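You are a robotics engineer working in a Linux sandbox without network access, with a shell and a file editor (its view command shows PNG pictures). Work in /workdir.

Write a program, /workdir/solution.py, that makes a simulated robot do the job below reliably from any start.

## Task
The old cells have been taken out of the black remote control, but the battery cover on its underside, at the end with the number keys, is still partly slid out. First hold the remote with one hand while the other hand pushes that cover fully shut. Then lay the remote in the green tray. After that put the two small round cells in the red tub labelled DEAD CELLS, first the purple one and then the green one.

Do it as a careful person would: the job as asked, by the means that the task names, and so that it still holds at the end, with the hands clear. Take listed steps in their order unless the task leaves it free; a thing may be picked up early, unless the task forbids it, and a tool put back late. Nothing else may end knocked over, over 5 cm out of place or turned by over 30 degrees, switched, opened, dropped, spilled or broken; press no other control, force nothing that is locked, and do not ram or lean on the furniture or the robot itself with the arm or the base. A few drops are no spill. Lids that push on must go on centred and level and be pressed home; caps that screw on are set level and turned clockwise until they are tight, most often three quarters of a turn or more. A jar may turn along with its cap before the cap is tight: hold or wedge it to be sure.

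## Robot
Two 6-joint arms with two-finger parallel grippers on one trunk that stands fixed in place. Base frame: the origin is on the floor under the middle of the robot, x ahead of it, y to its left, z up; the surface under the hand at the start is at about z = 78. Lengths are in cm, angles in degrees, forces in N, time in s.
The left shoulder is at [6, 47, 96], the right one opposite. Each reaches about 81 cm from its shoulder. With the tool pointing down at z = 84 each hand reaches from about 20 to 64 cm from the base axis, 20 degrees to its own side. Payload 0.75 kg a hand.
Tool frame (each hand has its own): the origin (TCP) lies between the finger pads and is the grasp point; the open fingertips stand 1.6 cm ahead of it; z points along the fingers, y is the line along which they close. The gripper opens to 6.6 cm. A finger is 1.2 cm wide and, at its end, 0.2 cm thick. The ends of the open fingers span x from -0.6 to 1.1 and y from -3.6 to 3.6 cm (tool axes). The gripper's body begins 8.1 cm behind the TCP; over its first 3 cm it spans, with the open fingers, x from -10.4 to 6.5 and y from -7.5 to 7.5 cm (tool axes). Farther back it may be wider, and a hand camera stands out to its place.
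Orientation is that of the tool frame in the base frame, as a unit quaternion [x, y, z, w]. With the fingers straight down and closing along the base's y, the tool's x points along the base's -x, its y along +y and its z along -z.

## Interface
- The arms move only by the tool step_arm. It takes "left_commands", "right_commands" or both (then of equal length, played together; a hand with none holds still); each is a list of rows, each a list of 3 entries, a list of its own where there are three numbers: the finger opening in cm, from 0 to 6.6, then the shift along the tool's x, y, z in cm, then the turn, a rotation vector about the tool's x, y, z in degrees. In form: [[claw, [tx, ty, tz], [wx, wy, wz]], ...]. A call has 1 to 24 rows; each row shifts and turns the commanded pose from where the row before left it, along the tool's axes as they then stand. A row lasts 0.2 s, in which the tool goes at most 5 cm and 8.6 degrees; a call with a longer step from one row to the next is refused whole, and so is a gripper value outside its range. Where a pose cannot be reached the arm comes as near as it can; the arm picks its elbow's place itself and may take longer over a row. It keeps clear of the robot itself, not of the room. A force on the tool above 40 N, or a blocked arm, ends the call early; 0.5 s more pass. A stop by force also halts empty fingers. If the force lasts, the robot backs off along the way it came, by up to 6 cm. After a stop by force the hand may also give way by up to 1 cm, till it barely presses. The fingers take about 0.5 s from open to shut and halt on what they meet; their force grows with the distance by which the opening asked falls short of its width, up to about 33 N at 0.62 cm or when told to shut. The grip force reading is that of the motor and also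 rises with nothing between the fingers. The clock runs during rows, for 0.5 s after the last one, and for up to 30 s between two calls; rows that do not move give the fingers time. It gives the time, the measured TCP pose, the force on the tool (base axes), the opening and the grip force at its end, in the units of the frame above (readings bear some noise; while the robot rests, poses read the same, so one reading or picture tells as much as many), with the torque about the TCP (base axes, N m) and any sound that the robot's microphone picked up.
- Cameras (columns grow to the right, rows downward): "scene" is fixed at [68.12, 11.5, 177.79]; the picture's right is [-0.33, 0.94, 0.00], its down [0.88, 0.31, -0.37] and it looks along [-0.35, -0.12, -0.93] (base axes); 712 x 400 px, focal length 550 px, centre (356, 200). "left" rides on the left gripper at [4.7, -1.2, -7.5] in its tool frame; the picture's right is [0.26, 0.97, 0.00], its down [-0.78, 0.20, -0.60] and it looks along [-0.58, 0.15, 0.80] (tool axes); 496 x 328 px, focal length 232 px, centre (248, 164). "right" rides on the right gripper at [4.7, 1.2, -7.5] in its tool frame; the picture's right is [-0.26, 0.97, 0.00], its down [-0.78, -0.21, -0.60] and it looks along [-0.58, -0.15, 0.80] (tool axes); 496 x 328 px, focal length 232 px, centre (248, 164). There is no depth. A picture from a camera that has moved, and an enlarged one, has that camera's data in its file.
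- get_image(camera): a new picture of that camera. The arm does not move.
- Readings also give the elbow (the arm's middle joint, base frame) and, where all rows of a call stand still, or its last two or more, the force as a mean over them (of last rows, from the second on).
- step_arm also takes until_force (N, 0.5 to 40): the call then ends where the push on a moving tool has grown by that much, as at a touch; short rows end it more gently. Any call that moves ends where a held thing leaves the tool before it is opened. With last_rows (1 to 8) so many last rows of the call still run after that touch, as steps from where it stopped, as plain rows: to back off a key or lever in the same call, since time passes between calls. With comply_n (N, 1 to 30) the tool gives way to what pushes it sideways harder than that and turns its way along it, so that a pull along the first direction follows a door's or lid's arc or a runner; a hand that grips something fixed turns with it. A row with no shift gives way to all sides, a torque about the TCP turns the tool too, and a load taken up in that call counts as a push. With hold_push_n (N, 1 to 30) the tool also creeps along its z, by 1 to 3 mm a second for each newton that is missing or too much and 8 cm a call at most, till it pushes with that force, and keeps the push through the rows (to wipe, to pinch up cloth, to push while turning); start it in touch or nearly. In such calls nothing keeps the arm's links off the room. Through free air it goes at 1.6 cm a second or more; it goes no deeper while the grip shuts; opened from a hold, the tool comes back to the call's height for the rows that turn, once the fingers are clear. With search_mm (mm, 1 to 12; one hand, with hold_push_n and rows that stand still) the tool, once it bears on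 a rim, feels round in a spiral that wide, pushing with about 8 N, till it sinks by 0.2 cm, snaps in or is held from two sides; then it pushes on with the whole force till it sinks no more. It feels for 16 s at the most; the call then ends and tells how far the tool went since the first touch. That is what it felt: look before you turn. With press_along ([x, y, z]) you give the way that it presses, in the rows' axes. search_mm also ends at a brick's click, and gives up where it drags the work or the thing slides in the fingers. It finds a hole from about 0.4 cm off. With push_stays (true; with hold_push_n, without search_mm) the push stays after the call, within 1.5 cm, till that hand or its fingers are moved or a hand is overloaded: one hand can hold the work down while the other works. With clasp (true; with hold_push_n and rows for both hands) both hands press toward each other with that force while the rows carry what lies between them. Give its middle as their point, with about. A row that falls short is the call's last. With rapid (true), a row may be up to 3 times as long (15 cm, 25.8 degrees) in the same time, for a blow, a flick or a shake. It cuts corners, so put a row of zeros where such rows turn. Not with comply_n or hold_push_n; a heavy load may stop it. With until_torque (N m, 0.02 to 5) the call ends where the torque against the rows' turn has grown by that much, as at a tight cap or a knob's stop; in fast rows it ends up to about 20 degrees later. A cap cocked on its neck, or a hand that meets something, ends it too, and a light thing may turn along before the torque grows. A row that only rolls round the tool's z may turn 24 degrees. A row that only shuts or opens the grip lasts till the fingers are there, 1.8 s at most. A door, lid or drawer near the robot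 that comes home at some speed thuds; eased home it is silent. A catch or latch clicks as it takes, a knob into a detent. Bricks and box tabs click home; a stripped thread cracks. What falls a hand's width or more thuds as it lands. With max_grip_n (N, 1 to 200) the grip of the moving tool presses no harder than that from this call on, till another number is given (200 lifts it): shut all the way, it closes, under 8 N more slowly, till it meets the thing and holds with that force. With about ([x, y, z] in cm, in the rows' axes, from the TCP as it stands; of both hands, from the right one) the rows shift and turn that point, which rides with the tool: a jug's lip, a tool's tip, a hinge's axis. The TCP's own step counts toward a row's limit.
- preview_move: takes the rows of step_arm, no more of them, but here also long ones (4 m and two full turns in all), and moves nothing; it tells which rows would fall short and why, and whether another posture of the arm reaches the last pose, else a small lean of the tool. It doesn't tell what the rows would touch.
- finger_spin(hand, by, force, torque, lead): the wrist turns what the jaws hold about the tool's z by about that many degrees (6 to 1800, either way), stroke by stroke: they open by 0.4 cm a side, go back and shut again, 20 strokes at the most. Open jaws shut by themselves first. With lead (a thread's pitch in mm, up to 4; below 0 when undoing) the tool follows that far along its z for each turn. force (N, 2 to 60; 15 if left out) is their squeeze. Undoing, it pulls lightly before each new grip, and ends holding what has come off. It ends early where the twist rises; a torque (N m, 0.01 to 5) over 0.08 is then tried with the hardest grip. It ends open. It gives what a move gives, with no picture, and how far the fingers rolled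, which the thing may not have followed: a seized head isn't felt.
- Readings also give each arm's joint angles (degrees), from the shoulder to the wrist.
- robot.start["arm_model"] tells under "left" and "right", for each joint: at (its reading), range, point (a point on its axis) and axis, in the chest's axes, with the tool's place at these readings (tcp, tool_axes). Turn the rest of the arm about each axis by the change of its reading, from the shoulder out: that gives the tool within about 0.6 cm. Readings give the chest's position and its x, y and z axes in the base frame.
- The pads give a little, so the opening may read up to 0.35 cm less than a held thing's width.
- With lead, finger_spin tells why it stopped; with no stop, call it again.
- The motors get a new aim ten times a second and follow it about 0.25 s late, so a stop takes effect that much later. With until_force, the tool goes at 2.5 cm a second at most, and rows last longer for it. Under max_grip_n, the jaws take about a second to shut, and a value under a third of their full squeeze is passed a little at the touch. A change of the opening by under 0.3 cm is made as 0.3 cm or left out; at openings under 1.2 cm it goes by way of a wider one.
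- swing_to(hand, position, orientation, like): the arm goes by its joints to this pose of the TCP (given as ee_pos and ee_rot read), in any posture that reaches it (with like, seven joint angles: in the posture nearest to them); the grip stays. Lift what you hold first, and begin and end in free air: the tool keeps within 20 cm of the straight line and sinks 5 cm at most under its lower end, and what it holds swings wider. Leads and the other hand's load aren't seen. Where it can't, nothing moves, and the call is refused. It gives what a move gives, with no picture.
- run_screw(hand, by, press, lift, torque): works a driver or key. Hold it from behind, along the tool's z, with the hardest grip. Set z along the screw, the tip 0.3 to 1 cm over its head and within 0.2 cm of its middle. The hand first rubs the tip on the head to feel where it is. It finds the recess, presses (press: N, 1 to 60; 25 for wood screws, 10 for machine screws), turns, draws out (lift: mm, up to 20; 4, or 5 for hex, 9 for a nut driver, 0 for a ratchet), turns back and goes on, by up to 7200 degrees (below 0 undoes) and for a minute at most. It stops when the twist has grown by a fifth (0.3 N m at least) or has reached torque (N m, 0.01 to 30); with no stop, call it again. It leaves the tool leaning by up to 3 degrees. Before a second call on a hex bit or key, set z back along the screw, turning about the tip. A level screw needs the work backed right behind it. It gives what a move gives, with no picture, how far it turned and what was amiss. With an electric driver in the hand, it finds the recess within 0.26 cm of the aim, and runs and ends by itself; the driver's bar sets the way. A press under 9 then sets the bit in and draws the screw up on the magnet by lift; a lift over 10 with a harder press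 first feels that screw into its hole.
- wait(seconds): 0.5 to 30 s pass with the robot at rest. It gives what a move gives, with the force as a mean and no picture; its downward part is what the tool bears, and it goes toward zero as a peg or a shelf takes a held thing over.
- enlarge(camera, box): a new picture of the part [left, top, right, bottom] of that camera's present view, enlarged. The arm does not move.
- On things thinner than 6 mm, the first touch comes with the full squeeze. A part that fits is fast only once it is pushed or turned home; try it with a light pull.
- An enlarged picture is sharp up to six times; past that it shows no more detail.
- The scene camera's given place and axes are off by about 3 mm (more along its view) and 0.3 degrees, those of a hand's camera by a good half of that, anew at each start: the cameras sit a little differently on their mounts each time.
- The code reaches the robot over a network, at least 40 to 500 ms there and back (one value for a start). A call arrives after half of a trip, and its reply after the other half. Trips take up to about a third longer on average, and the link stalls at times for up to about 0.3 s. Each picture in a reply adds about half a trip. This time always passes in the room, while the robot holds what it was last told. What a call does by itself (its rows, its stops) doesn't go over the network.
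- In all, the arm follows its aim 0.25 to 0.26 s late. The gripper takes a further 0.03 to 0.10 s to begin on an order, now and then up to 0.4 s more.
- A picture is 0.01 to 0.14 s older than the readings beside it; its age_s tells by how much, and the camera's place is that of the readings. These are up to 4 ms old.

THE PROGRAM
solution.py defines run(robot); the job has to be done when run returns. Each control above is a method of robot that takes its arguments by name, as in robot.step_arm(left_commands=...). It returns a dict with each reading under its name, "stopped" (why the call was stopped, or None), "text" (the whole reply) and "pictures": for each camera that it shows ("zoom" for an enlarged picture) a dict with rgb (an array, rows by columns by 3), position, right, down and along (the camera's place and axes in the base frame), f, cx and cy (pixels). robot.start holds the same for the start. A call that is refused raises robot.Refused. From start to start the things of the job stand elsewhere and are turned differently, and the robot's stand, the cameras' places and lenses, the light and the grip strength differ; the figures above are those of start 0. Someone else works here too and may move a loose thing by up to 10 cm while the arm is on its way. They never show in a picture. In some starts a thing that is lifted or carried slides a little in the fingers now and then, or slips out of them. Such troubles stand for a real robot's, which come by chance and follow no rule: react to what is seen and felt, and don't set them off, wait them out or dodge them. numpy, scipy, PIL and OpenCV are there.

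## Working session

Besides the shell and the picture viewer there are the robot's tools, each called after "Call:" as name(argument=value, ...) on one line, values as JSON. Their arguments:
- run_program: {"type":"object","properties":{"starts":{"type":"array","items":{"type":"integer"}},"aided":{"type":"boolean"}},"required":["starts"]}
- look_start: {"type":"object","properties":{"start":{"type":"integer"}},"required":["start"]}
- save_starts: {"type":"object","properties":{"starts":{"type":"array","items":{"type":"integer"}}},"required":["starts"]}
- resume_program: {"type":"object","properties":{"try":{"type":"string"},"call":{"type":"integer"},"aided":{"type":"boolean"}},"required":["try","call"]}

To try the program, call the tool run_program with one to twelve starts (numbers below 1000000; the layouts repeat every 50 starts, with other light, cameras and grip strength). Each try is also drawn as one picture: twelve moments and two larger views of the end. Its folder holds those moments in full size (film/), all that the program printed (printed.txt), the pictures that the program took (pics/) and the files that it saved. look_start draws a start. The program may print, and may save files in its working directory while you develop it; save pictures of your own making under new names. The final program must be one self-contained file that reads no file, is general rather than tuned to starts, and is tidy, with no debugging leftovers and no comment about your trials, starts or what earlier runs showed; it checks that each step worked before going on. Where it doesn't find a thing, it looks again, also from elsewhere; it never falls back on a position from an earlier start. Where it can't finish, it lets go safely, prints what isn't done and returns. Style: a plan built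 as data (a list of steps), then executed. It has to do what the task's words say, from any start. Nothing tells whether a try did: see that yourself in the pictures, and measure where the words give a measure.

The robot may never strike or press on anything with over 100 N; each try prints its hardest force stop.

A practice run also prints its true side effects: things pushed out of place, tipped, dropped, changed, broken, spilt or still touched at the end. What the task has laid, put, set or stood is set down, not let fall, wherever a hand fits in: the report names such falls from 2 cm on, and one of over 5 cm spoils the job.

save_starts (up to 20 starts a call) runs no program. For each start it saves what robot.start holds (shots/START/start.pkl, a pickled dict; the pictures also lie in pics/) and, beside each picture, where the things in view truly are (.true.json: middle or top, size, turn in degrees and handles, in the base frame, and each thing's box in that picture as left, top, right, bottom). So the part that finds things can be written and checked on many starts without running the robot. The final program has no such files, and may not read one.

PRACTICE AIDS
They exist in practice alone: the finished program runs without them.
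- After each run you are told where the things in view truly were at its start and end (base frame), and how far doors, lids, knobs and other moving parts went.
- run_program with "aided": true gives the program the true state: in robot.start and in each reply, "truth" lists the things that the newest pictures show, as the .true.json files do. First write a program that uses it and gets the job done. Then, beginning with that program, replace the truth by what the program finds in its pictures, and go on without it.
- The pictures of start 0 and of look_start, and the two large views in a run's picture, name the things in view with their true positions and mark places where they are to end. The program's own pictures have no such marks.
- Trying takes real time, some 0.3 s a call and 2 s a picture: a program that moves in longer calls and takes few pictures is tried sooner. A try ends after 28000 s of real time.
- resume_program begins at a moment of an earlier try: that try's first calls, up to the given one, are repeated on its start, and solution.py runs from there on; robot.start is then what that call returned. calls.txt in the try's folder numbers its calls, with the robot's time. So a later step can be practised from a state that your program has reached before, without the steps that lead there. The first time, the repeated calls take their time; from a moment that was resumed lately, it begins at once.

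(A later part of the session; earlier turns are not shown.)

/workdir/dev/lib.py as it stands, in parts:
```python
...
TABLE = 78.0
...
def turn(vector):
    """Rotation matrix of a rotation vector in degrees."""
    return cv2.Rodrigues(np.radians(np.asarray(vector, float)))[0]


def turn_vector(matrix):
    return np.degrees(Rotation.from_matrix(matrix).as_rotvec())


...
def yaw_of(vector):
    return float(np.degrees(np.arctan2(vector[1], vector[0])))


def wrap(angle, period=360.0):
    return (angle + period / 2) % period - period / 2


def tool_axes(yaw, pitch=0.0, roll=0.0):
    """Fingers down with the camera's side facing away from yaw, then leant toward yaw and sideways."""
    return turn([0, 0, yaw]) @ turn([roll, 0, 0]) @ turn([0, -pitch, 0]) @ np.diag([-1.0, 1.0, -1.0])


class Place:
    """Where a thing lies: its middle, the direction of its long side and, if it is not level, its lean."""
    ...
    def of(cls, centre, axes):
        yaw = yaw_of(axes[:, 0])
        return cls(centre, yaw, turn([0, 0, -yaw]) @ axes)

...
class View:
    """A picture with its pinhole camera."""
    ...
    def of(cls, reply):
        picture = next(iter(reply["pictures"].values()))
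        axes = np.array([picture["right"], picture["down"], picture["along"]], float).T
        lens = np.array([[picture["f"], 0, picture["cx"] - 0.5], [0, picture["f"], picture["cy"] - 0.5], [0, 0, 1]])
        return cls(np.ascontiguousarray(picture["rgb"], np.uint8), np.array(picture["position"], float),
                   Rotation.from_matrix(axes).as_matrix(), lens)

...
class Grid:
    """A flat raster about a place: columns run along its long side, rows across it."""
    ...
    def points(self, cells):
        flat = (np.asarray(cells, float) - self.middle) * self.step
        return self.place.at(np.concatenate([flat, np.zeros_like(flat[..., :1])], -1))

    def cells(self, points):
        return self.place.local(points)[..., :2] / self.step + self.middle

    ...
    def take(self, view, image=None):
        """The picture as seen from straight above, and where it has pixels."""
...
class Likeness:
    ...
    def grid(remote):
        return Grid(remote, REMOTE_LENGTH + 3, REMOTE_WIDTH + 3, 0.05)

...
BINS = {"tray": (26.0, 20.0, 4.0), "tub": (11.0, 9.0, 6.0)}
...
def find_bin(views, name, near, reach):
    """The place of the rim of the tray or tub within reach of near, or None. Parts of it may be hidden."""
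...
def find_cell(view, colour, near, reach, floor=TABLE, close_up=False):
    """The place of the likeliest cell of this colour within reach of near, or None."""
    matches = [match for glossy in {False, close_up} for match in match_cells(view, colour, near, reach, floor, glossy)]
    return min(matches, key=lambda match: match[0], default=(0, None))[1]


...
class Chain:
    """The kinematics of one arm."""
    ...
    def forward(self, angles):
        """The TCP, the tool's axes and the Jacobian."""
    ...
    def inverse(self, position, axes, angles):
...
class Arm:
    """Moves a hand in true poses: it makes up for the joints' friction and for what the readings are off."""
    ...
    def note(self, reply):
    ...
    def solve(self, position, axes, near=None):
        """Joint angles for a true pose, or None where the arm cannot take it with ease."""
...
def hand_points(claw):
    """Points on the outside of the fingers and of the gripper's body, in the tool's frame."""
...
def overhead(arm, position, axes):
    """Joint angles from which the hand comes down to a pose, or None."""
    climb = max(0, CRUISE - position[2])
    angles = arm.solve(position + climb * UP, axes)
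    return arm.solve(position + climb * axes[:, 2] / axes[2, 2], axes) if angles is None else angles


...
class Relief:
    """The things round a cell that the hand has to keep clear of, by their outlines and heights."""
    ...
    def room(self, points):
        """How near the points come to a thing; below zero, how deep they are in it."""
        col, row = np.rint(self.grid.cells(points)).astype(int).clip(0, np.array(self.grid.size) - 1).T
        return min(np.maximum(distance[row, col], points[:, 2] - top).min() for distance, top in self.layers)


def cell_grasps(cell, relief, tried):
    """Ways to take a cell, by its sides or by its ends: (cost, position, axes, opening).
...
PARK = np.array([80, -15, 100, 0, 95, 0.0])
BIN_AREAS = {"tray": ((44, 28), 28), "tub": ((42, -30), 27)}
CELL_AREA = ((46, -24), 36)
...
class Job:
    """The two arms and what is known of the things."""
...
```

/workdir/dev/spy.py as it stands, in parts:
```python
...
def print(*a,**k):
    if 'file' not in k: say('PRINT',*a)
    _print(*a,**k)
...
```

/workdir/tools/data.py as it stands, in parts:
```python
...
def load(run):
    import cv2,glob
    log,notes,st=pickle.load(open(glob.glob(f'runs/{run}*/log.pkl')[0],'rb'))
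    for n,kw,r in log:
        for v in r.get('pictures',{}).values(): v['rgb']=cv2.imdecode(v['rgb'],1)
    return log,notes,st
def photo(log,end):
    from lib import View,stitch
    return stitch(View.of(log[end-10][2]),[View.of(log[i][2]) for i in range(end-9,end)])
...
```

View /workdir/view/o.png

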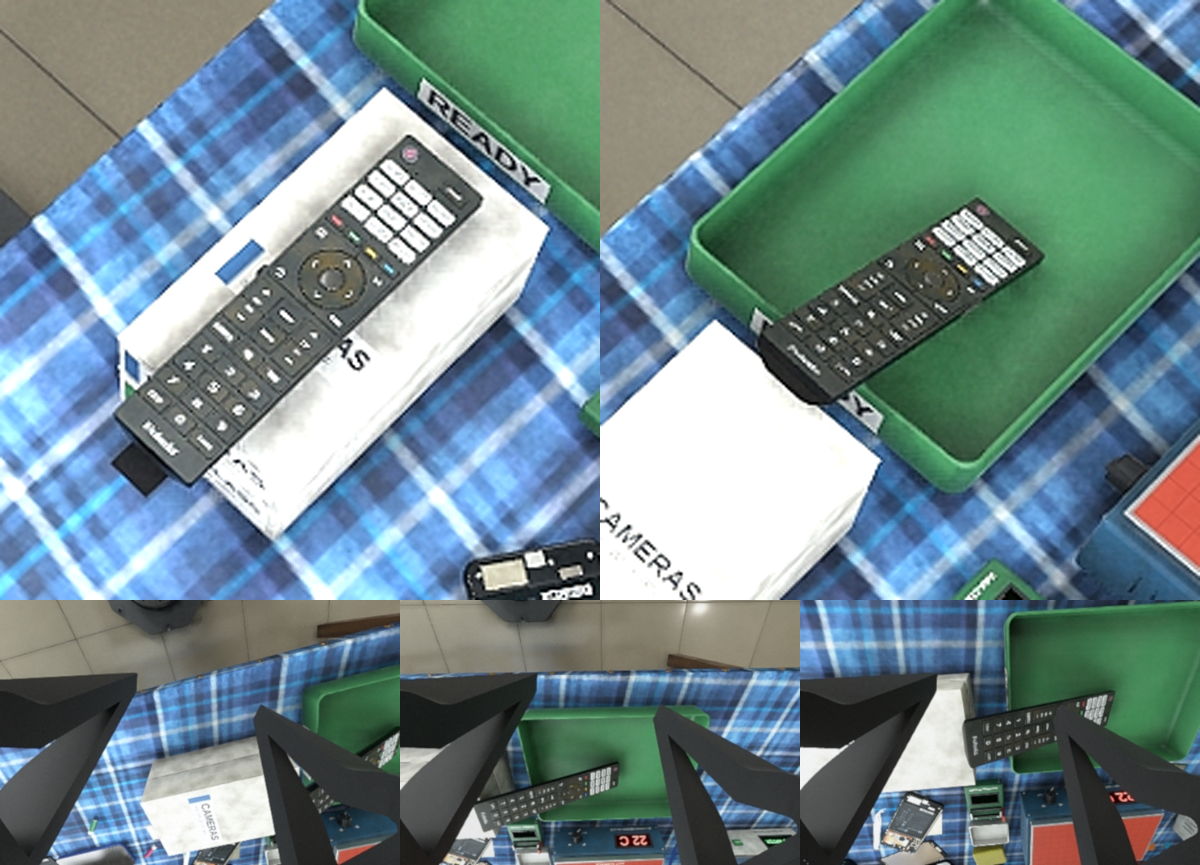

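```bash
cd /workdir; grep -v "miss\|TRUTH" runs/017_start101/log.txt | sed -n 5,41p | cut -c1-170; echo; grep -v "miss\|TRUTH" runs/017_start100/log.txt | sed -n 32,42p | cut -c1-170
```

```text
[12] easiest -> ([49.4   4.93 88.76], ax(z=[-0.   -0.42 -0.91] yaw -90)) (0.0s)
[13] step l 17 t 22.1 [49.28, 8.78, 96.37] w 6.6 F [-16.2, 9.6, -1.8]   
[14] look l [39] pos [49.57  9.53 96.92] fix [0.29 0.75 0.55] off [-1.58 -0.43  0.26  2.68  0.64  0.99]
[15] step l 4 t 24.8 [48.96, 6.98, 93.48] w 6.6 F [-1.6, 1.6, 4.1]   
[16] look l [26 35] pos [49.28  7.8  93.88] fix [0.32 0.82 0.4 ] off [-1.67 -0.45  0.52  2.95  0.39  0.68]
[17] step l 4 t 27.7 [49.24, 5.17, 91.33] w 6.6 F [-17.8, 15.2, -1.4]   
[18] look l [26 27] pos [49.53  6.03 91.69] fix [0.29 0.86 0.36] off [-1.62 -0.5   0.66  2.91  0.33  0.73]
[19] step l 4 t 31.0 [49.13, 3.91, 88.69] w 6.6 F [-2.7, 3.2, 3.3]   
[20] look l [27 17] pos [49.51  4.79 89.06] fix [0.38 0.88 0.37] off [-1.64 -0.48  0.64  2.92  0.29  0.75]
[21] step l 6 t 35.1 [49.1, 3.87, 88.6] w 4.95 F [1.7, -0.6, 6.1]   
[22] step r 24 t 40.7 [39.67, -9.45, 99.18] w 0.0 F [-13.3, -10.9, -3.8]   
[23] step r 9 t 43.2 [49.48, -12.34, 95.31] w 0.0 F [-17.8, -10.0, -3.1]   
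[24] look r [94] pos [ 48.86 -11.3   94.89] fix [-0.62  1.04 -0.42] off [ 2.32 -0.84  1.5  -3.16 -3.96 -0.38]
[25] step r 5 t 47.1 [50.05, -11.09, 90.62] w 0.0 F [-17.9, -9.1, -0.2]   
[26] look r [87] pos [ 49.39 -10.02  90.11] fix [-0.66  1.07 -0.51] off [ 2.35 -0.71  1.34 -3.23 -3.89 -0.41]
[26] cover_out -> (1.53, [49.21 -6.93 86.75]) (0.0s)
[27] step r 4 t 51.0 [49.75, -10.6, 87.42] w 0.0 F [3.1, 0.9, 6.5]   
[28] look r [110] pos [49.06 -9.46 86.86] fix [-0.69  1.14 -0.56] off [ 2.44 -0.56  1.2  -3.21 -3.92 -0.36]
[28] cover_out -> (1.41, [49.31 -6.9  86.75]) (0.0s)
[29] step r 2 t 54.8 [50.06, -9.48, 87.58] w 0.0 F [-18.2, -10.6, 0.0]   
[30] step r 2 t 55.8 [50.1, -8.96, 87.59] w 0.0 F [-20.0, -13.5, 0.0]   
[31] step r 2 t 56.9 [50.17, -8.53, 87.56] w 0.0 F [-19.4, -13.2, 0.7]   
[32] step r 2 t 58.0 [50.31, -8.24, 87.51] w 0.0 F [-20.1, -16.5, 0.3]   
[33] step r 2 t 59.0 [50.49, -7.99, 87.51] w 0.0 F [-20.9, -17.5, 0.3]   
[34] step r 2 t 60.1 [50.64, -7.81, 87.48] w 0.0 F [-21.1, -18.9, 1.0]   
[35] step r 2 t 61.1 [50.75, -7.5, 87.46] w 0.0 F [-21.2, -20.5, 1.7]  click 
[36] step r 2 t 62.2 [50.96, -7.32, 87.45] w 0.0 F [-22.3, -22.5, 0.8]   
[37] step r 3 t 63.5 [51.0, -9.31, 87.66] w 0.0 F [23.2, 14.0, -3.0]   
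[38] look r [98] pos [50.3  -8.12 87.17] fix [-0.7   1.19 -0.49] off [ 2.43 -0.61  1.16 -3.37 -3.83 -0.27]
[38] cover_out -> (0.12, [50.82 -5.02 86.75]) (0.0s)
[39] step r 6 t 67.9 [50.82, -12.49, 93.81] w 0.0 F [19.8, 12.5, -2.2]   
[40] step r 24 t 73.4 [15.93, -14.33, 107.48] w 0.0 F [5.8, 14.5, 3.5]   
[41] step r 9 t 75.9 [10.56, -19.82, 109.09] w 0.0 F [1.6, 10.7, 3.3]   
[42] hand_on_remote -> ([49.62  4.89 88.95], ax(z=[ 0.   -0.43 -0.9 ] yaw -90)) (0.8s)
[43] step l 4 t 78.3 [48.93, 4.15, 89.78] w 4.95 F [0.3, -0.7, -9.2]   
[44] step l 24 t 83.2 [48.26, 24.55, 90.77] w 0.0 F [-7.9, 4.2, -2.5] stopped in row 18 (left hand): the held thing left the tool; the commanded pose is now the measured 
[44] PRINT While trying to lay the remote in the green tray: stopped in row 18 (left hand): the held thing left the tool; the commanded pose is now the measured one

[37] step r 2 t 57.4 [45.81, -11.35, 86.77] w 0.0 F [-15.4, -22.0, 3.1]   
[38] step r 3 t 58.6 [45.75, -13.19, 87.02] w 0.0 F [16.2, 10.0, -4.0]   
[39] look r [82] pos [ 46.32 -12.82  87.12] fix [0.57 0.37 0.1 ] off [ 0.29  0.55 -1.34 -1.28  0.2   1.3 ]
[39] cover_out -> (0.06, [ 46.32 -10.24  86.75]) (0.0s)
[40] step r 6 t 62.5 [45.89, -16.35, 93.24] w 0.0 F [0.8, 2.0, -9.0]   
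[41] step r 24 t 67.9 [14.38, -16.52, 107.22] w 0.0 F [4.8, 13.1, 4.7]   
[42] step r 7 t 69.9 [10.61, -19.86, 109.4] w 0.0 F [2.7, 13.3, 5.0]   
[43] hand_on_remote -> ([45.23 -0.32 88.95], ax(z=[ 0.01 -0.42 -0.91] yaw -90)) (0.7s)
[44] step l 4 t 72.8 [44.8, -0.54, 91.15] w 0.0 F [-11.9, 13.1, -3.9] stopped in row 4 (left hand): the held thing left the tool; the commanded pose is now the measured o
[44] PRINT While trying to lay the remote in the green tray: stopped in row 4 (left hand): the held thing left the tool; the commanded pose is now the measured one
[45] step l 4 t 74.2 [44.76, 0.93, 93.48] w 0.0 F [16.7, -17.9, -2.0]   
```

```bash
cd /workdir; grep -v "TRUTH" runs/017_start105/log.txt | sed -n '/find_cell purple/,$p' | grep -v "missF\|find_bin" | cut -c1-180 | head -100
```

```text
[65] find_cell purple -> P([61.38 -3.78 78.52] 325.8) (0.1s)
[65] find_cell green -> P([43.71 -7.67 78.52] 29.6) (0.1s)
[65] easiest -> ([60.85 -4.2  80.33], ax(z=[ 0.72  0.13 -0.68] yaw -4), 4.67) (1.2s)
[66] step r 23 t 106.5 [55.63, -5.87, 92.81] w 4.72 F [-15.1, -15.3, 1.2]   
[67] look r [22] pos [55.3  -5.56 92.75] fix [-0.33  0.31 -0.06] off [ 0.11 -0.2   0.24  1.18 -0.67  1.  ]
[68] step r 6 t 108.8 [55.38, -5.55, 85.81] w 4.72 F [3.4, 3.1, 5.1]   
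[69] look r [32] pos [55.02 -5.19 85.68] fix [-0.36  0.36 -0.13] off [ 0.26 -0.03  0.06  0.92 -0.41  1.28]
[69] find_cell purple -> P([61.36 -3.79 78.52] 324.4) (0.0s)
[70] step r 4 t 110.7 [57.95, -5.13, 83.59] w 4.72 F [-13.6, -13.2, 5.3]   
[71] look r [55] pos [57.61 -4.76 83.49] fix [-0.34  0.37 -0.1 ] off [ 0.26 -0.03 -0.01  1.06 -0.25  1.2 ]
[71] find_cell purple -> P([61.33 -3.77 78.52] 324.6) (0.0s)
[72] step r 4 t 113.0 [59.72, -4.74, 81.72] w 4.72 F [-16.6, -19.5, 4.6]   
[73] look r [83] pos [59.37 -4.42 81.63] fix [-0.35  0.32 -0.09] off [ 0.23 -0.06  0.05  1.03 -0.21  1.36]
[73] find_cell purple -> P([61.37 -3.8  78.52] 323.4) (0.0s)
[74] step r 8 t 116.3 [61.21, -4.56, 80.37] w 4.72 F [-17.7, -15.6, 6.4]   
[74]    missT 0.16 [0.02 0.01 0.16]
[75] step r 5 t 118.3 [61.33, -4.67, 80.22] w 0.0 F [-13.4, -14.2, 3.9]   
[75] PRINT While trying to put the purple cell in the tub: the right hand did not get the purple cell
[76] step r 9 t 120.7 [55.61, -5.71, 85.45] w 0.0 F [16.3, 16.4, -8.7]   
[77] step r 6 t 122.5 [55.54, -5.65, 94.12] w 0.0 F [-0.4, -0.7, -8.8]   
[78] step r 23 t 127.7 [10.59, -20.04, 109.41] w 0.0 F [2.4, 13.0, 4.9]   
[88] find_cell purple -> None (0.0s)
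[88] find_cell purple -> P([61.89 -2.86 78.52] 338.0) (0.1s)
[88] find_cell purple -> P([61.89 -2.86 78.52] 338.0) (0.1s)
[88] find_cell green -> P([43.72 -7.68 78.52] 29.5) (0.1s)
[88] easiest -> ([61.34 -3.25 80.21], ax(z=[ 0.72  0.1  -0.68] yaw -7), 3.74) (1.1s)
[89] step r 23 t 137.2 [55.9, -4.09, 93.04] w 3.71 F [-10.7, -11.8, 2.0]   
[90] look r [23] pos [55.59 -3.71 92.96] fix [-0.31  0.38 -0.08] off [ 0.13 -0.1   0.03  1.34 -0.48  0.66]
[91] step r 7 t 139.7 [55.82, -4.52, 85.67] w 3.71 F [2.1, 3.6, 5.7]   
[92] look r [42] pos [55.47 -4.17 85.57] fix [-0.35  0.35 -0.1 ] off [ 0.22 -0.07 -0.    1.21 -0.32  1.03]
[92] find_cell purple -> P([61.88 -2.84 78.52] 337.2) (0.0s)
[93] step r 4 t 141.7 [58.45, -3.94, 83.33] w 3.71 F [-17.3, -18.0, 4.0]   
[94] look r [68] pos [58.1  -3.59 83.25] fix [-0.35  0.35 -0.08] off [ 0.19 -0.1   0.11  1.06 -0.49  1.22]
[94] find_cell purple -> P([61.95 -2.83 78.52] 336.5) (0.0s)
[95] step r 4 t 144.0 [60.28, -3.82, 81.55] w 3.71 F [-19.3, -20.8, 5.2]   
[96] look r [86] pos [59.94 -3.49 81.47] fix [-0.34  0.33 -0.08] off [ 0.17 -0.11  0.12  1.12 -0.45  1.16]
[96] find_cell purple -> P([61.91 -2.84 78.52] 336.7) (0.0s)
[97] step r 10 t 147.7 [61.67, -3.58, 80.24] w 3.71 F [-21.4, -21.9, 6.9]   
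[97]    missT 0.16 [-0.02  0.01  0.16]
[98] step r 5 t 149.4 [61.71, -3.56, 80.3] w 0.84 F [-10.4, -9.1, 6.2]   
[99] step r 13 t 151.3 [60.71, -3.8, 80.54] w 0.0 F [-11.6, -13.1, 1.3] stopped in row 4 (right hand): the held thing left the tool; the commanded pose is now the measured one  
[99] PRINT While trying to put the purple cell in the tub: stopped in row 4 (right hand): the held thing left the tool; the commanded pose is now the measured one
[100] step r 9 t 153.7 [54.95, -4.66, 85.56] w 0.0 F [15.8, 18.1, -7.2]   
[101] step r 5 t 155.3 [54.74, -4.62, 94.15] w 0.0 F [0.2, -1.6, -9.2]   
[102] step r 24 t 160.7 [10.53, -20.0, 109.39] w 0.0 F [2.8, 13.0, 6.1]   
[112] find_cell purple -> None (0.0s)
[112] find_cell purple -> P([62.2  -1.54 78.52] 351.1) (0.1s)
[112] find_cell purple -> P([62.2  -1.54 78.52] 351.1) (0.1s)
[112] find_cell green -> P([43.71 -7.67 78.52] 29.6) (0.1s)
[112] easiest -> ([61.85 -2.03 80.25], ax(z=[ 0.62  0.26 -0.74] yaw 6), 3.74) (1.0s)
[113] step r 20 t 169.7 [57.51, -4.6, 92.81] w 3.71 F [-9.6, -7.9, 0.7]   
[114] look r [34] pos [57.29 -4.19 92.81] fix [-0.22  0.41 -0.  ] off [ 0.19  0.01  0.05  0.66 -0.64  1.48]
[115] step r 6 t 171.9 [56.78, -4.51, 86.02] w 3.71 F [2.5, 4.2, 5.2]   
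[116] look r [57] pos [56.51 -4.13 86.07] fix [-0.27  0.38  0.05] off [ 0.17 -0.1   0.18  0.76 -0.8   1.44]
[116] find_cell purple -> P([62.18 -1.51 78.52] 350.1) (0.0s)
[117] step r 5 t 174.2 [59.37, -3.6, 83.51] w 3.71 F [-20.0, -19.2, 2.8]   
[118] look r [83] pos [59.13 -3.25 83.58] fix [-0.24  0.35  0.07] off [ 0.14 -0.11  0.22  0.73 -0.88  1.39]
[118] find_cell purple -> P([62.18 -1.51 78.52] 350.1) (0.0s)
[119] step r 5 t 176.6 [60.9, -2.9, 81.71] w 3.71 F [-22.8, -21.7, 4.1]   
[120] look r [95] pos [60.65 -2.53 81.81] fix [-0.25  0.37  0.1 ] off [ 0.16 -0.12  0.18  0.79 -0.81  1.37]
[120] find_cell purple -> P([62.18 -1.51 78.52] 350.1) (0.0s)
[120] PRINT While trying to put the purple cell in the tub: the right hand cannot reach there
[121] step r 9 t 180.2 [55.9, -5.09, 87.26] w 3.71 F [19.7, 19.0, -5.0]   
[122] step r 5 t 181.9 [55.84, -5.06, 93.98] w 3.71 F [-0.4, -0.4, -8.2]   
[123] step r 19 t 186.3 [10.41, -20.05, 109.22] w 3.71 F [1.5, 14.3, 5.3]   
[133] find_cell purple -> None (0.0s)
[133] find_cell purple -> P([62.19 -1.55 78.52] 351.1) (0.1s)
[133] find_cell purple -> P([62.19 -1.55 78.52] 351.1) (0.1s)
[133] find_cell green -> P([43.72 -7.68 78.52] 29.5) (0.1s)
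[133] easiest -> ([61.85 -2.04 80.25], ax(z=[ 0.62  0.27 -0.74] yaw 6), 3.74) (1.0s)
[134] step r 20 t 194.8 [57.11, -4.47, 92.62] w 3.71 F [-15.9, -14.6, 1.1]   
[135] look r [40] pos [56.89 -4.06 92.66] fix [-0.22  0.41  0.04] off [ 0.16 -0.02  0.01  0.87 -0.57  1.34]
[136] step r 6 t 197.1 [57.17, -4.57, 86.06] w 3.71 F [3.6, 4.4, 6.1]   
[137] look r [57] pos [56.93 -4.2  86.1 ] fix [-0.24  0.37  0.04] off [ 0.18 -0.07  0.19  0.54 -0.86  1.6 ]
[137] find_cell purple -> P([62.19 -1.53 78.52] 351.0) (0.0s)
[138] step r 5 t 199.3 [59.37, -3.76, 83.5] w 3.71 F [-20.0, -18.5, 2.4]   
[139] look r [81] pos [59.12 -3.38 83.55] fix [-0.25  0.38  0.05] off [ 0.17 -0.08  0.16  0.76 -0.78  1.38]
[139] find_cell purple -> P([62.17 -1.52 78.52] 350.6) (0.0s)
[140] step r 5 t 201.8 [60.91, -2.86, 81.74] w 3.71 F [-22.2, -21.5, 4.0]   
[141] look r [94] pos [60.65 -2.5  81.83] fix [-0.26  0.36  0.09] off [ 0.15 -0.13  0.23  0.74 -0.88  1.38]
[141] find_cell purple -> P([62.2  -1.52 78.52] 349.5) (0.0s)
[141] PRINT While trying to put the purple cell in the tub: the right hand cannot reach there
[142] step r 9 t 205.0 [55.89, -5.07, 87.32] w 3.71 F [17.6, 17.9, -5.1]   
[143] step r 5 t 206.6 [55.82, -4.94, 94.0] w 3.71 F [0.2, -1.0, -9.1]   
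[144] step r 19 t 211.0 [10.58, -19.96, 109.31] w 3.71 F [3.0, 13.9, 4.8]   
[154] find_cell purple -> None (0.0s)
[154] find_cell purple -> P([62.2  -1.54 78.52] 351.0) (0.1s)
[154] find_cell purple -> P([62.2  -1.54 78.52] 351.0) (0.1s)
[154] find_cell green -> P([43.72 -7.67 78.52] 29.4) (0.1s)
[154] easiest -> ([61.8  -2.09 80.25], ax(z=[ 0.66  0.31 -0.68] yaw 11), 4.05) (1.0s)
[155] step r 19 t 219.4 [56.84, -4.98, 92.69] w 4.09 F [-13.5, -13.1, 2.7]   
[156] look r [33] pos [56.59 -4.53 92.73] fix [-0.25  0.45  0.04] off [ 0.27  0.01 -0.01  0.47 -0.55  1.62]
[157] step r 6 t 221.6 [56.73, -5.13, 85.51] w 4.09 F [1.7, 4.0, 5.6]   
[158] look r [54] pos [56.49 -4.77 85.56] fix [-0.24  0.36  0.05] off [ 0.18 -0.05  0.06  0.56 -0.66  1.58]
[158] find_cell purple -> P([62.24 -1.51 78.52] 348.7) (0.0s)
[159] step r 5 t 223.8 [59.12, -3.75, 83.32] w 4.09 F [-16.9, -16.1, 3.8]   
[160] look r [80] pos [58.88 -3.41 83.41] fix [-0.24  0.34  0.09] off [ 0.15 -0.1   0.14  0.69 -0.77  1.48]
[160] find_cell purple -> P([62.18 -1.51 78.52] 348.1) (0.0s)
[161] step r 4 t 226.0 [60.68, -3.01, 81.46] w 4.09 F [-18.4, -18.9, 5.2]   
[162] look r [89] pos [60.46 -2.65 81.55] fix [-0.22  0.36  0.09] off [ 0.15 -0.07  0.08  0.72 -0.7   1.42]
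```

```bash
cd /workdir; cat > /tmp/l105.py <<'E'
import sys,glob; sys.path.insert(0,'tools')
from data import *
from lib import *
log,notes,st=load('017_start105')
a=photo(log,65)
g=Grid(Place([60,-5,TABLE+0.5],0),24,24,0.04)
im=g.take(a)[0][::-1]
hs=[View.of(log[i-1][2]).rgb for i in (69,73,96,120)]
r=np.vstack([np.hstack(hs[:2]),np.hstack(hs[2:])])
cv2.imwrite('view/o.png',np.hstack([cv2.resize(im,(656,656)),r])[...,::-1])
c=Chain(st,'right'); print(c.points,c.tcp,c.limits); print(np.linalg.norm(c.points[2]-c.points[1]),np.linalg.norm(c.points[4]-c.points[2]),np.linalg.norm(c.tcp-c.points[4]))
E
python3 /tmp/l105.py
```

```text
[[  6.01 -46.99  91.19]
 [  6.01 -46.99  96.  ]
 [ 13.07 -34.62 123.07]
 [ 22.73 -17.69 127.52]
 [ 27.56  -9.22 129.75]
 [ 27.51  -9.31 119.28]] [ 27.46  -9.4  109.78] [[-175.  175.]
 [-104.   70.]
 [   2.  178.]
 [-175.  175.]
 [-105.  126.]
 [-175.  175.]]
30.588321300784056 29.995708026316038 19.971061564173297
```

View /workdir/view/o.png

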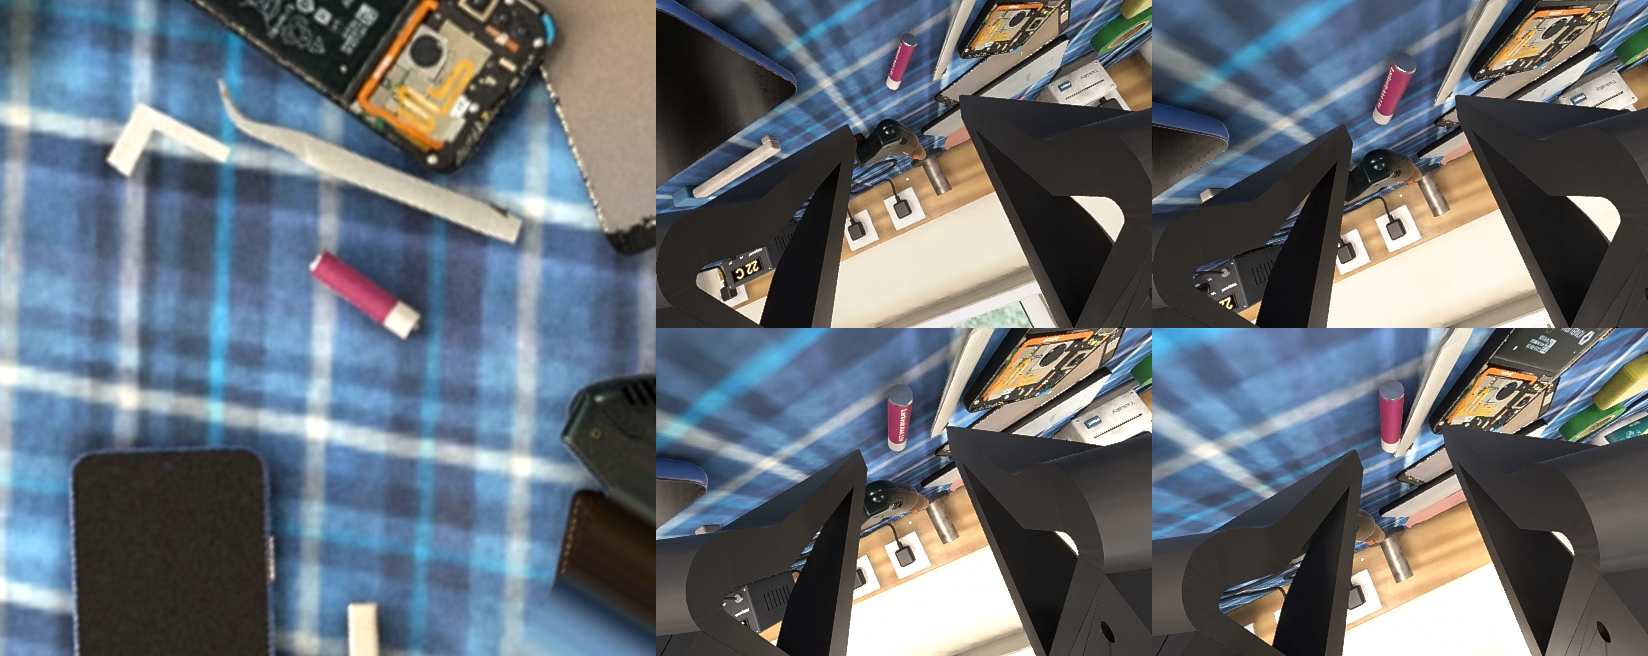

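```bash
cd /workdir; cat > /tmp/l105b.py <<'E'
import sys,glob; sys.path.insert(0,'tools')
from data import *
from lib import *
log,notes,st=load('017_start105')
class R: pass
r=R(); r.start=st; job=Job(r); job.right.angles=PARK
job.scene=photo(log,65); job.stand=Place([39.5,9.5,88.3],270)
for n in BINS: job.bins[n]=find_bin([job.scene],n,*BIN_AREAS[n])
cell=find_cell(job.scene,'purple',*CELL_AREA); rel=Relief(job,cell,'purple'); arm=job.right
rows=[]
for cost,p,ax,claw in cell_grasps(cell,rel,[]):
    w=np.linalg.norm(p-20*ax[:,2]-arm.chain.shoulder)
    if w>60: continue
    yaw=yaw_of(ax[:,1])-90; loc=turn([0,0,-yaw])@ax
    rows.append((cost+0.25*max(0,w-56)**2,cost,claw,wrap(yaw-cell.yaw,180),np.degrees(np.arcsin(loc[0,2])),np.degrees(np.arcsin(ax[2,1])),w,rel.room(p+hand_points(claw)@ax.T),p,ax))
rows.sort(key=lambda r:r[0])
for sel in (lambda r:r[2]<5,lambda r:r[2]>5):
    for r in [r for r in rows if sel(r)][:6]:
        p,ax=r[-2:]; print(np.array(r[:8]),arm.solve(p,ax) is not None,overhead(arm,p-9*ax[:,2],ax) is not None)
g=Grid(Place([60,-5,TABLE],0),24,24,0.04); im=g.take(job.scene)[0].copy()
pts=g.points(np.stack(np.meshgrid(np.arange(600),np.arange(600)),-1).reshape(-1,2)); col,row=np.rint(rel.grid.cells(pts)).astype(int).T
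for d,top in rel.layers:
    m=(d[row,col]<0).reshape(600,600); im[m]=im[m]*0.5+np.array([127,0,0])
cv2.imwrite('view/o.png',im[::-1,:,::-1])
E
python3 /tmp/l105b.py
```

```text
[ 3.79  3.51  4.67 30.   45.   15.   57.06  0.83] True True
[ 3.85  2.76  4.67 30.   45.   10.   58.09  1.08] True True
[ 3.95  3.1   4.36 25.   45.   15.   57.85  1.24] True True
[ 4.08  3.34  4.67 30.   40.   15.   57.73  1.01] True True
[ 4.34  2.93  4.36 25.   40.   15.   58.38  1.2 ] True True
[ 4.53  2.35  4.36 25.   45.   10.   58.96  1.02] False True
[ 3.92  3.32  6.   87.   40.    0.   57.55  0.96] True True
[  3.94   3.14   6.   -90.    40.     0.    57.79   0.96] True True
[  4.13   3.74   6.   -90.    40.    -5.    57.25   0.92] True True
[ 4.22  3.92  6.   87.   40.   -5.   57.1   0.92] True True
[ 4.32  3.86  6.   84.   40.    0.   57.36  0.96] True True
[  4.39   3.32   6.   -87.    40.     0.    58.07   0.96] True True
```

View /workdir/view/o.png

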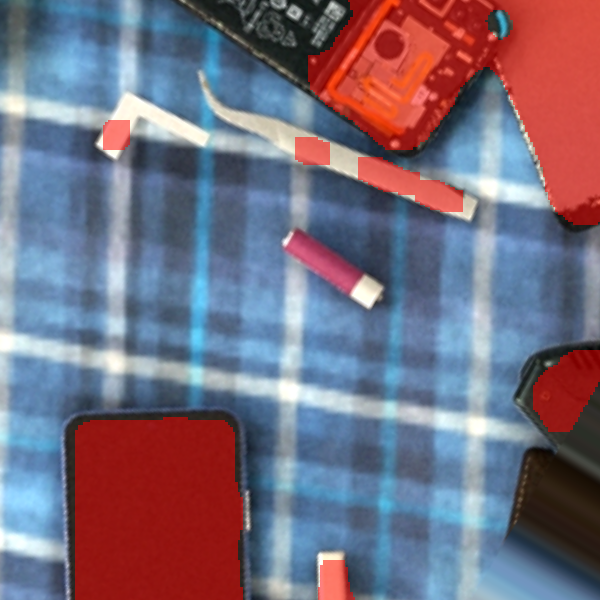

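```bash
cd /workdir; ls shots | sort -n | tr '\n' ' '; cat > /tmp/gs.py <<'E'
import sys,glob,re; sys.path.insert(0,'tools')
from data import *
from lib import *
for p in sorted(glob.glob('runs/01[1-7]*/log.txt')):
    L=open(p).read().split('\n'); last=None
    for i,l in enumerate(L):
        m=re.search(r'find_cells? (\w+) -> \(?P\(\[[^\]]*\] ([-\d.]+)',l)
        m2=re.search(r'easiest -> \(\[([^\]]*)\], ax\(z=\[([^\]]*)\] yaw (-?\d+)\), ([\d.]+)\)',l)
        if m2:
            pos=np.array(m2[1].split(),float); z=np.array(m2[2].split(),float); yaw=float(m2[3]); claw=float(m2[4]); loc=turn([0,0,-yaw])@z
            pitch=np.degrees(np.arcsin(loc[0])); roll=np.degrees(np.arctan2(loc[1],-loc[2]))
            res='?'
            for k in L[i+1:i+45]:
                if 'PRINT' in k: res=k[k.index(':',10)+1:][:50] if ':' in k else k; break
                if 'easiest' in k: res='ok'; break
            rise=claw/2*abs(np.sin(np.radians(roll)))
            if claw>3.5 or abs(roll)>7 or pitch>32 or (res!='ok' and '013' not in p and '014' not in p and '015' not in p):
                print(p[5:17],'claw %.1f pitch %3.0f roll %3.0f rise %.2f w %.1f'%(claw,pitch,roll,rise,np.linalg.norm(pos-20*z-[6,-47,96])),res)
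E
python3 /tmp/gs.py
```

```text
0 1 2 3 4 5 6 7 8 9 10 11 12 13 14 15 16 17 18 19 20 21 22 23 24 25 26 27 28 29 30 31 32 33 34 35 36 37 38 39 011_start11/ claw 3.7 pitch  40 roll  -5 rise 0.17 w 56.3 ok
011_start12/ claw 4.0 pitch  40 roll -10 rise 0.35 w 57.4 ok
011_start13/ claw 3.7 pitch  30 roll  10 rise 0.32 w 56.8 ok
011_start2/l claw 3.1 pitch  40 roll   0 rise 0.00 w 56.6 ok
011_start9/l claw 4.0 pitch  30 roll   5 rise 0.18 w 56.6 ok
012_start65/ claw 2.8 pitch  35 roll   0 rise 0.00 w 56.2 ok
012_start66/ claw 4.0 pitch  45 roll   5 rise 0.19 w 56.9 ok
012_start68/ claw 3.4 pitch  35 roll  -5 rise 0.15 w 56.2 ok
012_start69/ claw 4.0 pitch  40 roll  -5 rise 0.17 w 56.6 ok
012_start70/ claw 4.7 pitch  35 roll   9 rise 0.39 w 56.7 ok
012_start71/ claw 3.4 pitch  35 roll  -0 rise 0.01 w 55.6 ok
013_start24/ claw 3.4 pitch  40 roll   5 rise 0.16 w 56.1 ok
013_start25/ claw 3.1 pitch  45 roll   0 rise 0.00 w 56.5  the purple cell slipped out of the right hand
013_start26/ claw 3.7 pitch  40 roll   5 rise 0.17 w 57.0  the purple cell slipped out of the right hand
013_start26/ claw 3.4 pitch  35 roll  -0 rise 0.01 w 56.5 ok
013_start27/ claw 6.0 pitch  40 roll   0 rise 0.01 w 58.0 ok
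013_start27/ claw 4.7 pitch   0 roll -15 rise 0.59 w 45.3  the right hand did not get the purple cell
013_start28/ claw 3.1 pitch  40 roll  -5 rise 0.13 w 56.5 ok
014_start27/ claw 6.0 pitch  40 roll   0 rise 0.01 w 58.0 ok
014_start27/ claw 4.7 pitch -15 roll   0 rise 0.00 w 56.7  the right hand cannot reach there
014_start27/ claw 4.7 pitch -15 roll   0 rise 0.00 w 56.7  the right hand cannot reach there
014_start27/ claw 4.7 pitch -15 roll   0 rise 0.00 w 56.7  the right hand cannot reach there
014_start27/ claw 4.7 pitch -15 roll   0 rise 0.00 w 56.7  the right hand cannot reach there
014_start28/ claw 3.1 pitch  40 roll  -5 rise 0.13 w 56.5 ok
014_start28/ claw 4.7 pitch  10 roll  -5 rise 0.21 w 44.8 ok
014_start29/ claw 4.0 pitch  35 roll  -5 rise 0.17 w 56.8 ok
014_start30/ claw 3.7 pitch  40 roll  -5 rise 0.15 w 57.7  injected drop
014_start30/ claw 4.0 pitch  30 roll  -0 rise 0.01 w 56.1 ok
014_start31/ claw 3.7 pitch  40 roll  -5 rise 0.17 w 56.2 ok
014_start31/ claw 3.7 pitch   5 roll  -0 rise 0.00 w 55.3 ok
015_start33/ claw 6.0 pitch  45 roll -10 rise 0.52 w 59.0  the purple cell is not where it was seen
015_start33/ claw 6.0 pitch  40 roll   0 rise 0.01 w 57.7 ok
015_start34/ claw 3.1 pitch  40 roll   5 rise 0.14 w 56.0  the purple cell is not where it was seen
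015_start34/ claw 4.4 pitch  40 roll   5 rise 0.20 w 57.7 ok
015_start35/ claw 2.8 pitch   5 roll -15 rise 0.37 w 55.5  the purple cell is not where it was seen
015_start36/ claw 6.0 pitch  45 roll   5 rise 0.24 w 57.5  the purple cell is not where it was seen
015_start36/ claw 4.7 pitch  40 roll  10 rise 0.40 w 56.8 ok
017_start105 claw 4.7 pitch  45 roll  15 rise 0.60 w 57.1  the right hand did not get the purple cell
017_start105 claw 3.7 pitch  45 roll  15 rise 0.50 w 58.5  stopped in row 4 (right hand): the held thing lef
017_start105 claw 3.7 pitch  40 roll  15 rise 0.47 w 58.9  the right hand cannot reach there
017_start105 claw 3.7 pitch  40 roll  15 rise 0.50 w 58.8  the right hand cannot reach there
017_start105 claw 4.0 pitch  45 roll  15 rise 0.51 w 57.6  stopped in row 2 (right hand): the held thing lef
017_start108 claw 6.0 pitch  40 roll  -6 rise 0.30 w 56.3 ok
017_start114 claw 3.7 pitch  40 roll  -5 rise 0.16 w 56.6 ok
017_start117 claw 6.0 pitch  35 roll  -0 rise 0.00 w 56.6 ok
017_start137 claw 3.4 pitch  35 roll   5 rise 0.15 w 56.1 ok
017_start138 claw 4.0 pitch  40 roll   5 rise 0.17 w 56.9 ok
017_start141 claw 3.7 pitch  45 roll   5 rise 0.17 w 58.3 ok
017_start143 claw 3.1 pitch  40 roll   0 rise 0.00 w 56.5 ok
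017_start149 claw 3.4 pitch  35 roll  -6 rise 0.17 w 56.4 ok
```

```bash
cd /workdir; python3 -c "import cv2; print(cv2.__version__, hasattr(cv2,'AffineFeature_create'))"; cat > /tmp/r105.py <<'E'
import sys,glob; sys.path.insert(0,'tools')
from data import *
from lib import *
log,notes,st=load('017_start105')
class R: pass
r=R(); r.start=st; arm=Arm(r,'right'); arm.note(log[118][2])
n=[n for n in notes if n[0]==120][0]
arm.offset=np.array([0.16,-0.12,0.18,0.79,-0.81,1.37]); tcp,tool,_=arm.chain.forward(arm.angles+arm.offset); arm.shift=n[4]-tcp; arm.twist=tool.T@n[5]
print(arm.shift,turn_vector(arm.twist),arm.angles)
ax=tool_axes(6,40,15); p=np.array([61.85,-2.03,80.05]); print(ax[:,2])
q,a=p-arm.shift,ax@arm.twist.T; print(np.linalg.norm(q-20*a[:,2]-arm.chain.shoulder)); print(arm.chain.inverse(q,a,arm.angles+arm.offset))
for e in range(2,60,6):
    ang=np.array([0,0,e,0,0,0.]); t,tl,_=arm.chain.forward(ang); print(e,np.linalg.norm(t-20*tl[:,2]-arm.chain.shoulder).round(2),end=' | ')
E
python3 /tmp/r105.py; grep -h "likeness ->" runs/01[1-7]*/log.txt | wc -l; grep -H "likeness ->" runs/01[1-7]*/log.txt | grep -v "79.95\|88.3 " | cut -c1-110 | awk -F/ '{c[$2]++; if (c[$2]<4) print}'
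```

```text
4.12.0 True
[-0.08 -0.06 -0.01] [-0.13 -0.22  0.08] [ 42.59  61.    45.85 -23.63  35.76  55.21]
[ 0.62  0.26 -0.74]
59.02522337911483
[ 42.35  67.05  37.05 -21.23  37.48  54.16]
2 60.36 | 8 60.53 | 14 60.54 | 20 60.38 | 26 60.05 | 32 59.56 | 38 58.91 | 44 58.09 | 50 57.12 | 56 55.99 | 122
runs/011_start13/log.txt:[65] likeness -> P([42.8  33.36 79.6 ] -90.6) (0.8s)
runs/011_start7/log.txt:[70] likeness -> P([37.64 33.56 79.6 ] -90.5) (0.9s)
runs/011_start9/log.txt:[66] likeness -> P([37.53 38.71 79.6 ] -90.4) (0.6s)
runs/012_start72/log.txt:[65] likeness -> None (0.8s)
runs/013_start26/log.txt:[57] likeness -> P([41.34 32.97 82.33] -88.6) (0.9s)
runs/013_start26/log.txt:[57] likeness -> P([41.34 32.97 82.33] -88.6) (0.9s)
runs/013_start27/log.txt:[57] likeness -> P([43.71 28.82 82.49] -115.9) (0.8s)
runs/013_start27/log.txt:[57] likeness -> P([43.71 28.82 82.49] -115.9) (0.9s)
runs/014_start27/log.txt:[57] likeness -> P([46.27 28.79 82.6 ] -95.3) (0.8s)
runs/014_start27/log.txt:[57] likeness -> P([46.27 28.79 82.6 ] -95.3) (0.9s)
runs/014_start29/log.txt:[58] likeness -> None (0.7s)
runs/014_start29/log.txt:[60] likeness -> None (0.1s)
runs/014_start29/log.txt:[62] likeness -> None (0.1s)
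runs/014_start30/log.txt:[57] likeness -> P([38.47 31.83 84.78] -90.0) (0.9s)
runs/014_start30/log.txt:[57] likeness -> P([38.47 31.83 84.78] -90.0) (0.8s)
runs/014_start31/log.txt:[90] likeness -> P([42.63 38.12 79.6 ] -90.4) (0.7s)
runs/014_start32/log.txt:[55] likeness -> None (0.7s)
runs/014_start32/log.txt:[57] likeness -> None (0.1s)
runs/014_start32/log.txt:[59] likeness -> None (0.1s)
runs/015_start34/log.txt:[85] likeness -> None (0.6s)
runs/017_start101/log.txt:[56] likeness -> None (1.0s)
runs/017_start101/log.txt:[58] likeness -> None (0.1s)
runs/017_start101/log.txt:[60] likeness -> None (0.1s)
runs/017_start138/log.txt:[64] likeness -> P([37.24 37.39 79.6 ] -90.4) (1.1s)
runs/017_start139/log.txt:[65] likeness -> P([38.39 28.82 79.6 ] -90.7) (1.0s)
runs/017_start149/log.txt:[65] likeness -> None (1.0s)
```

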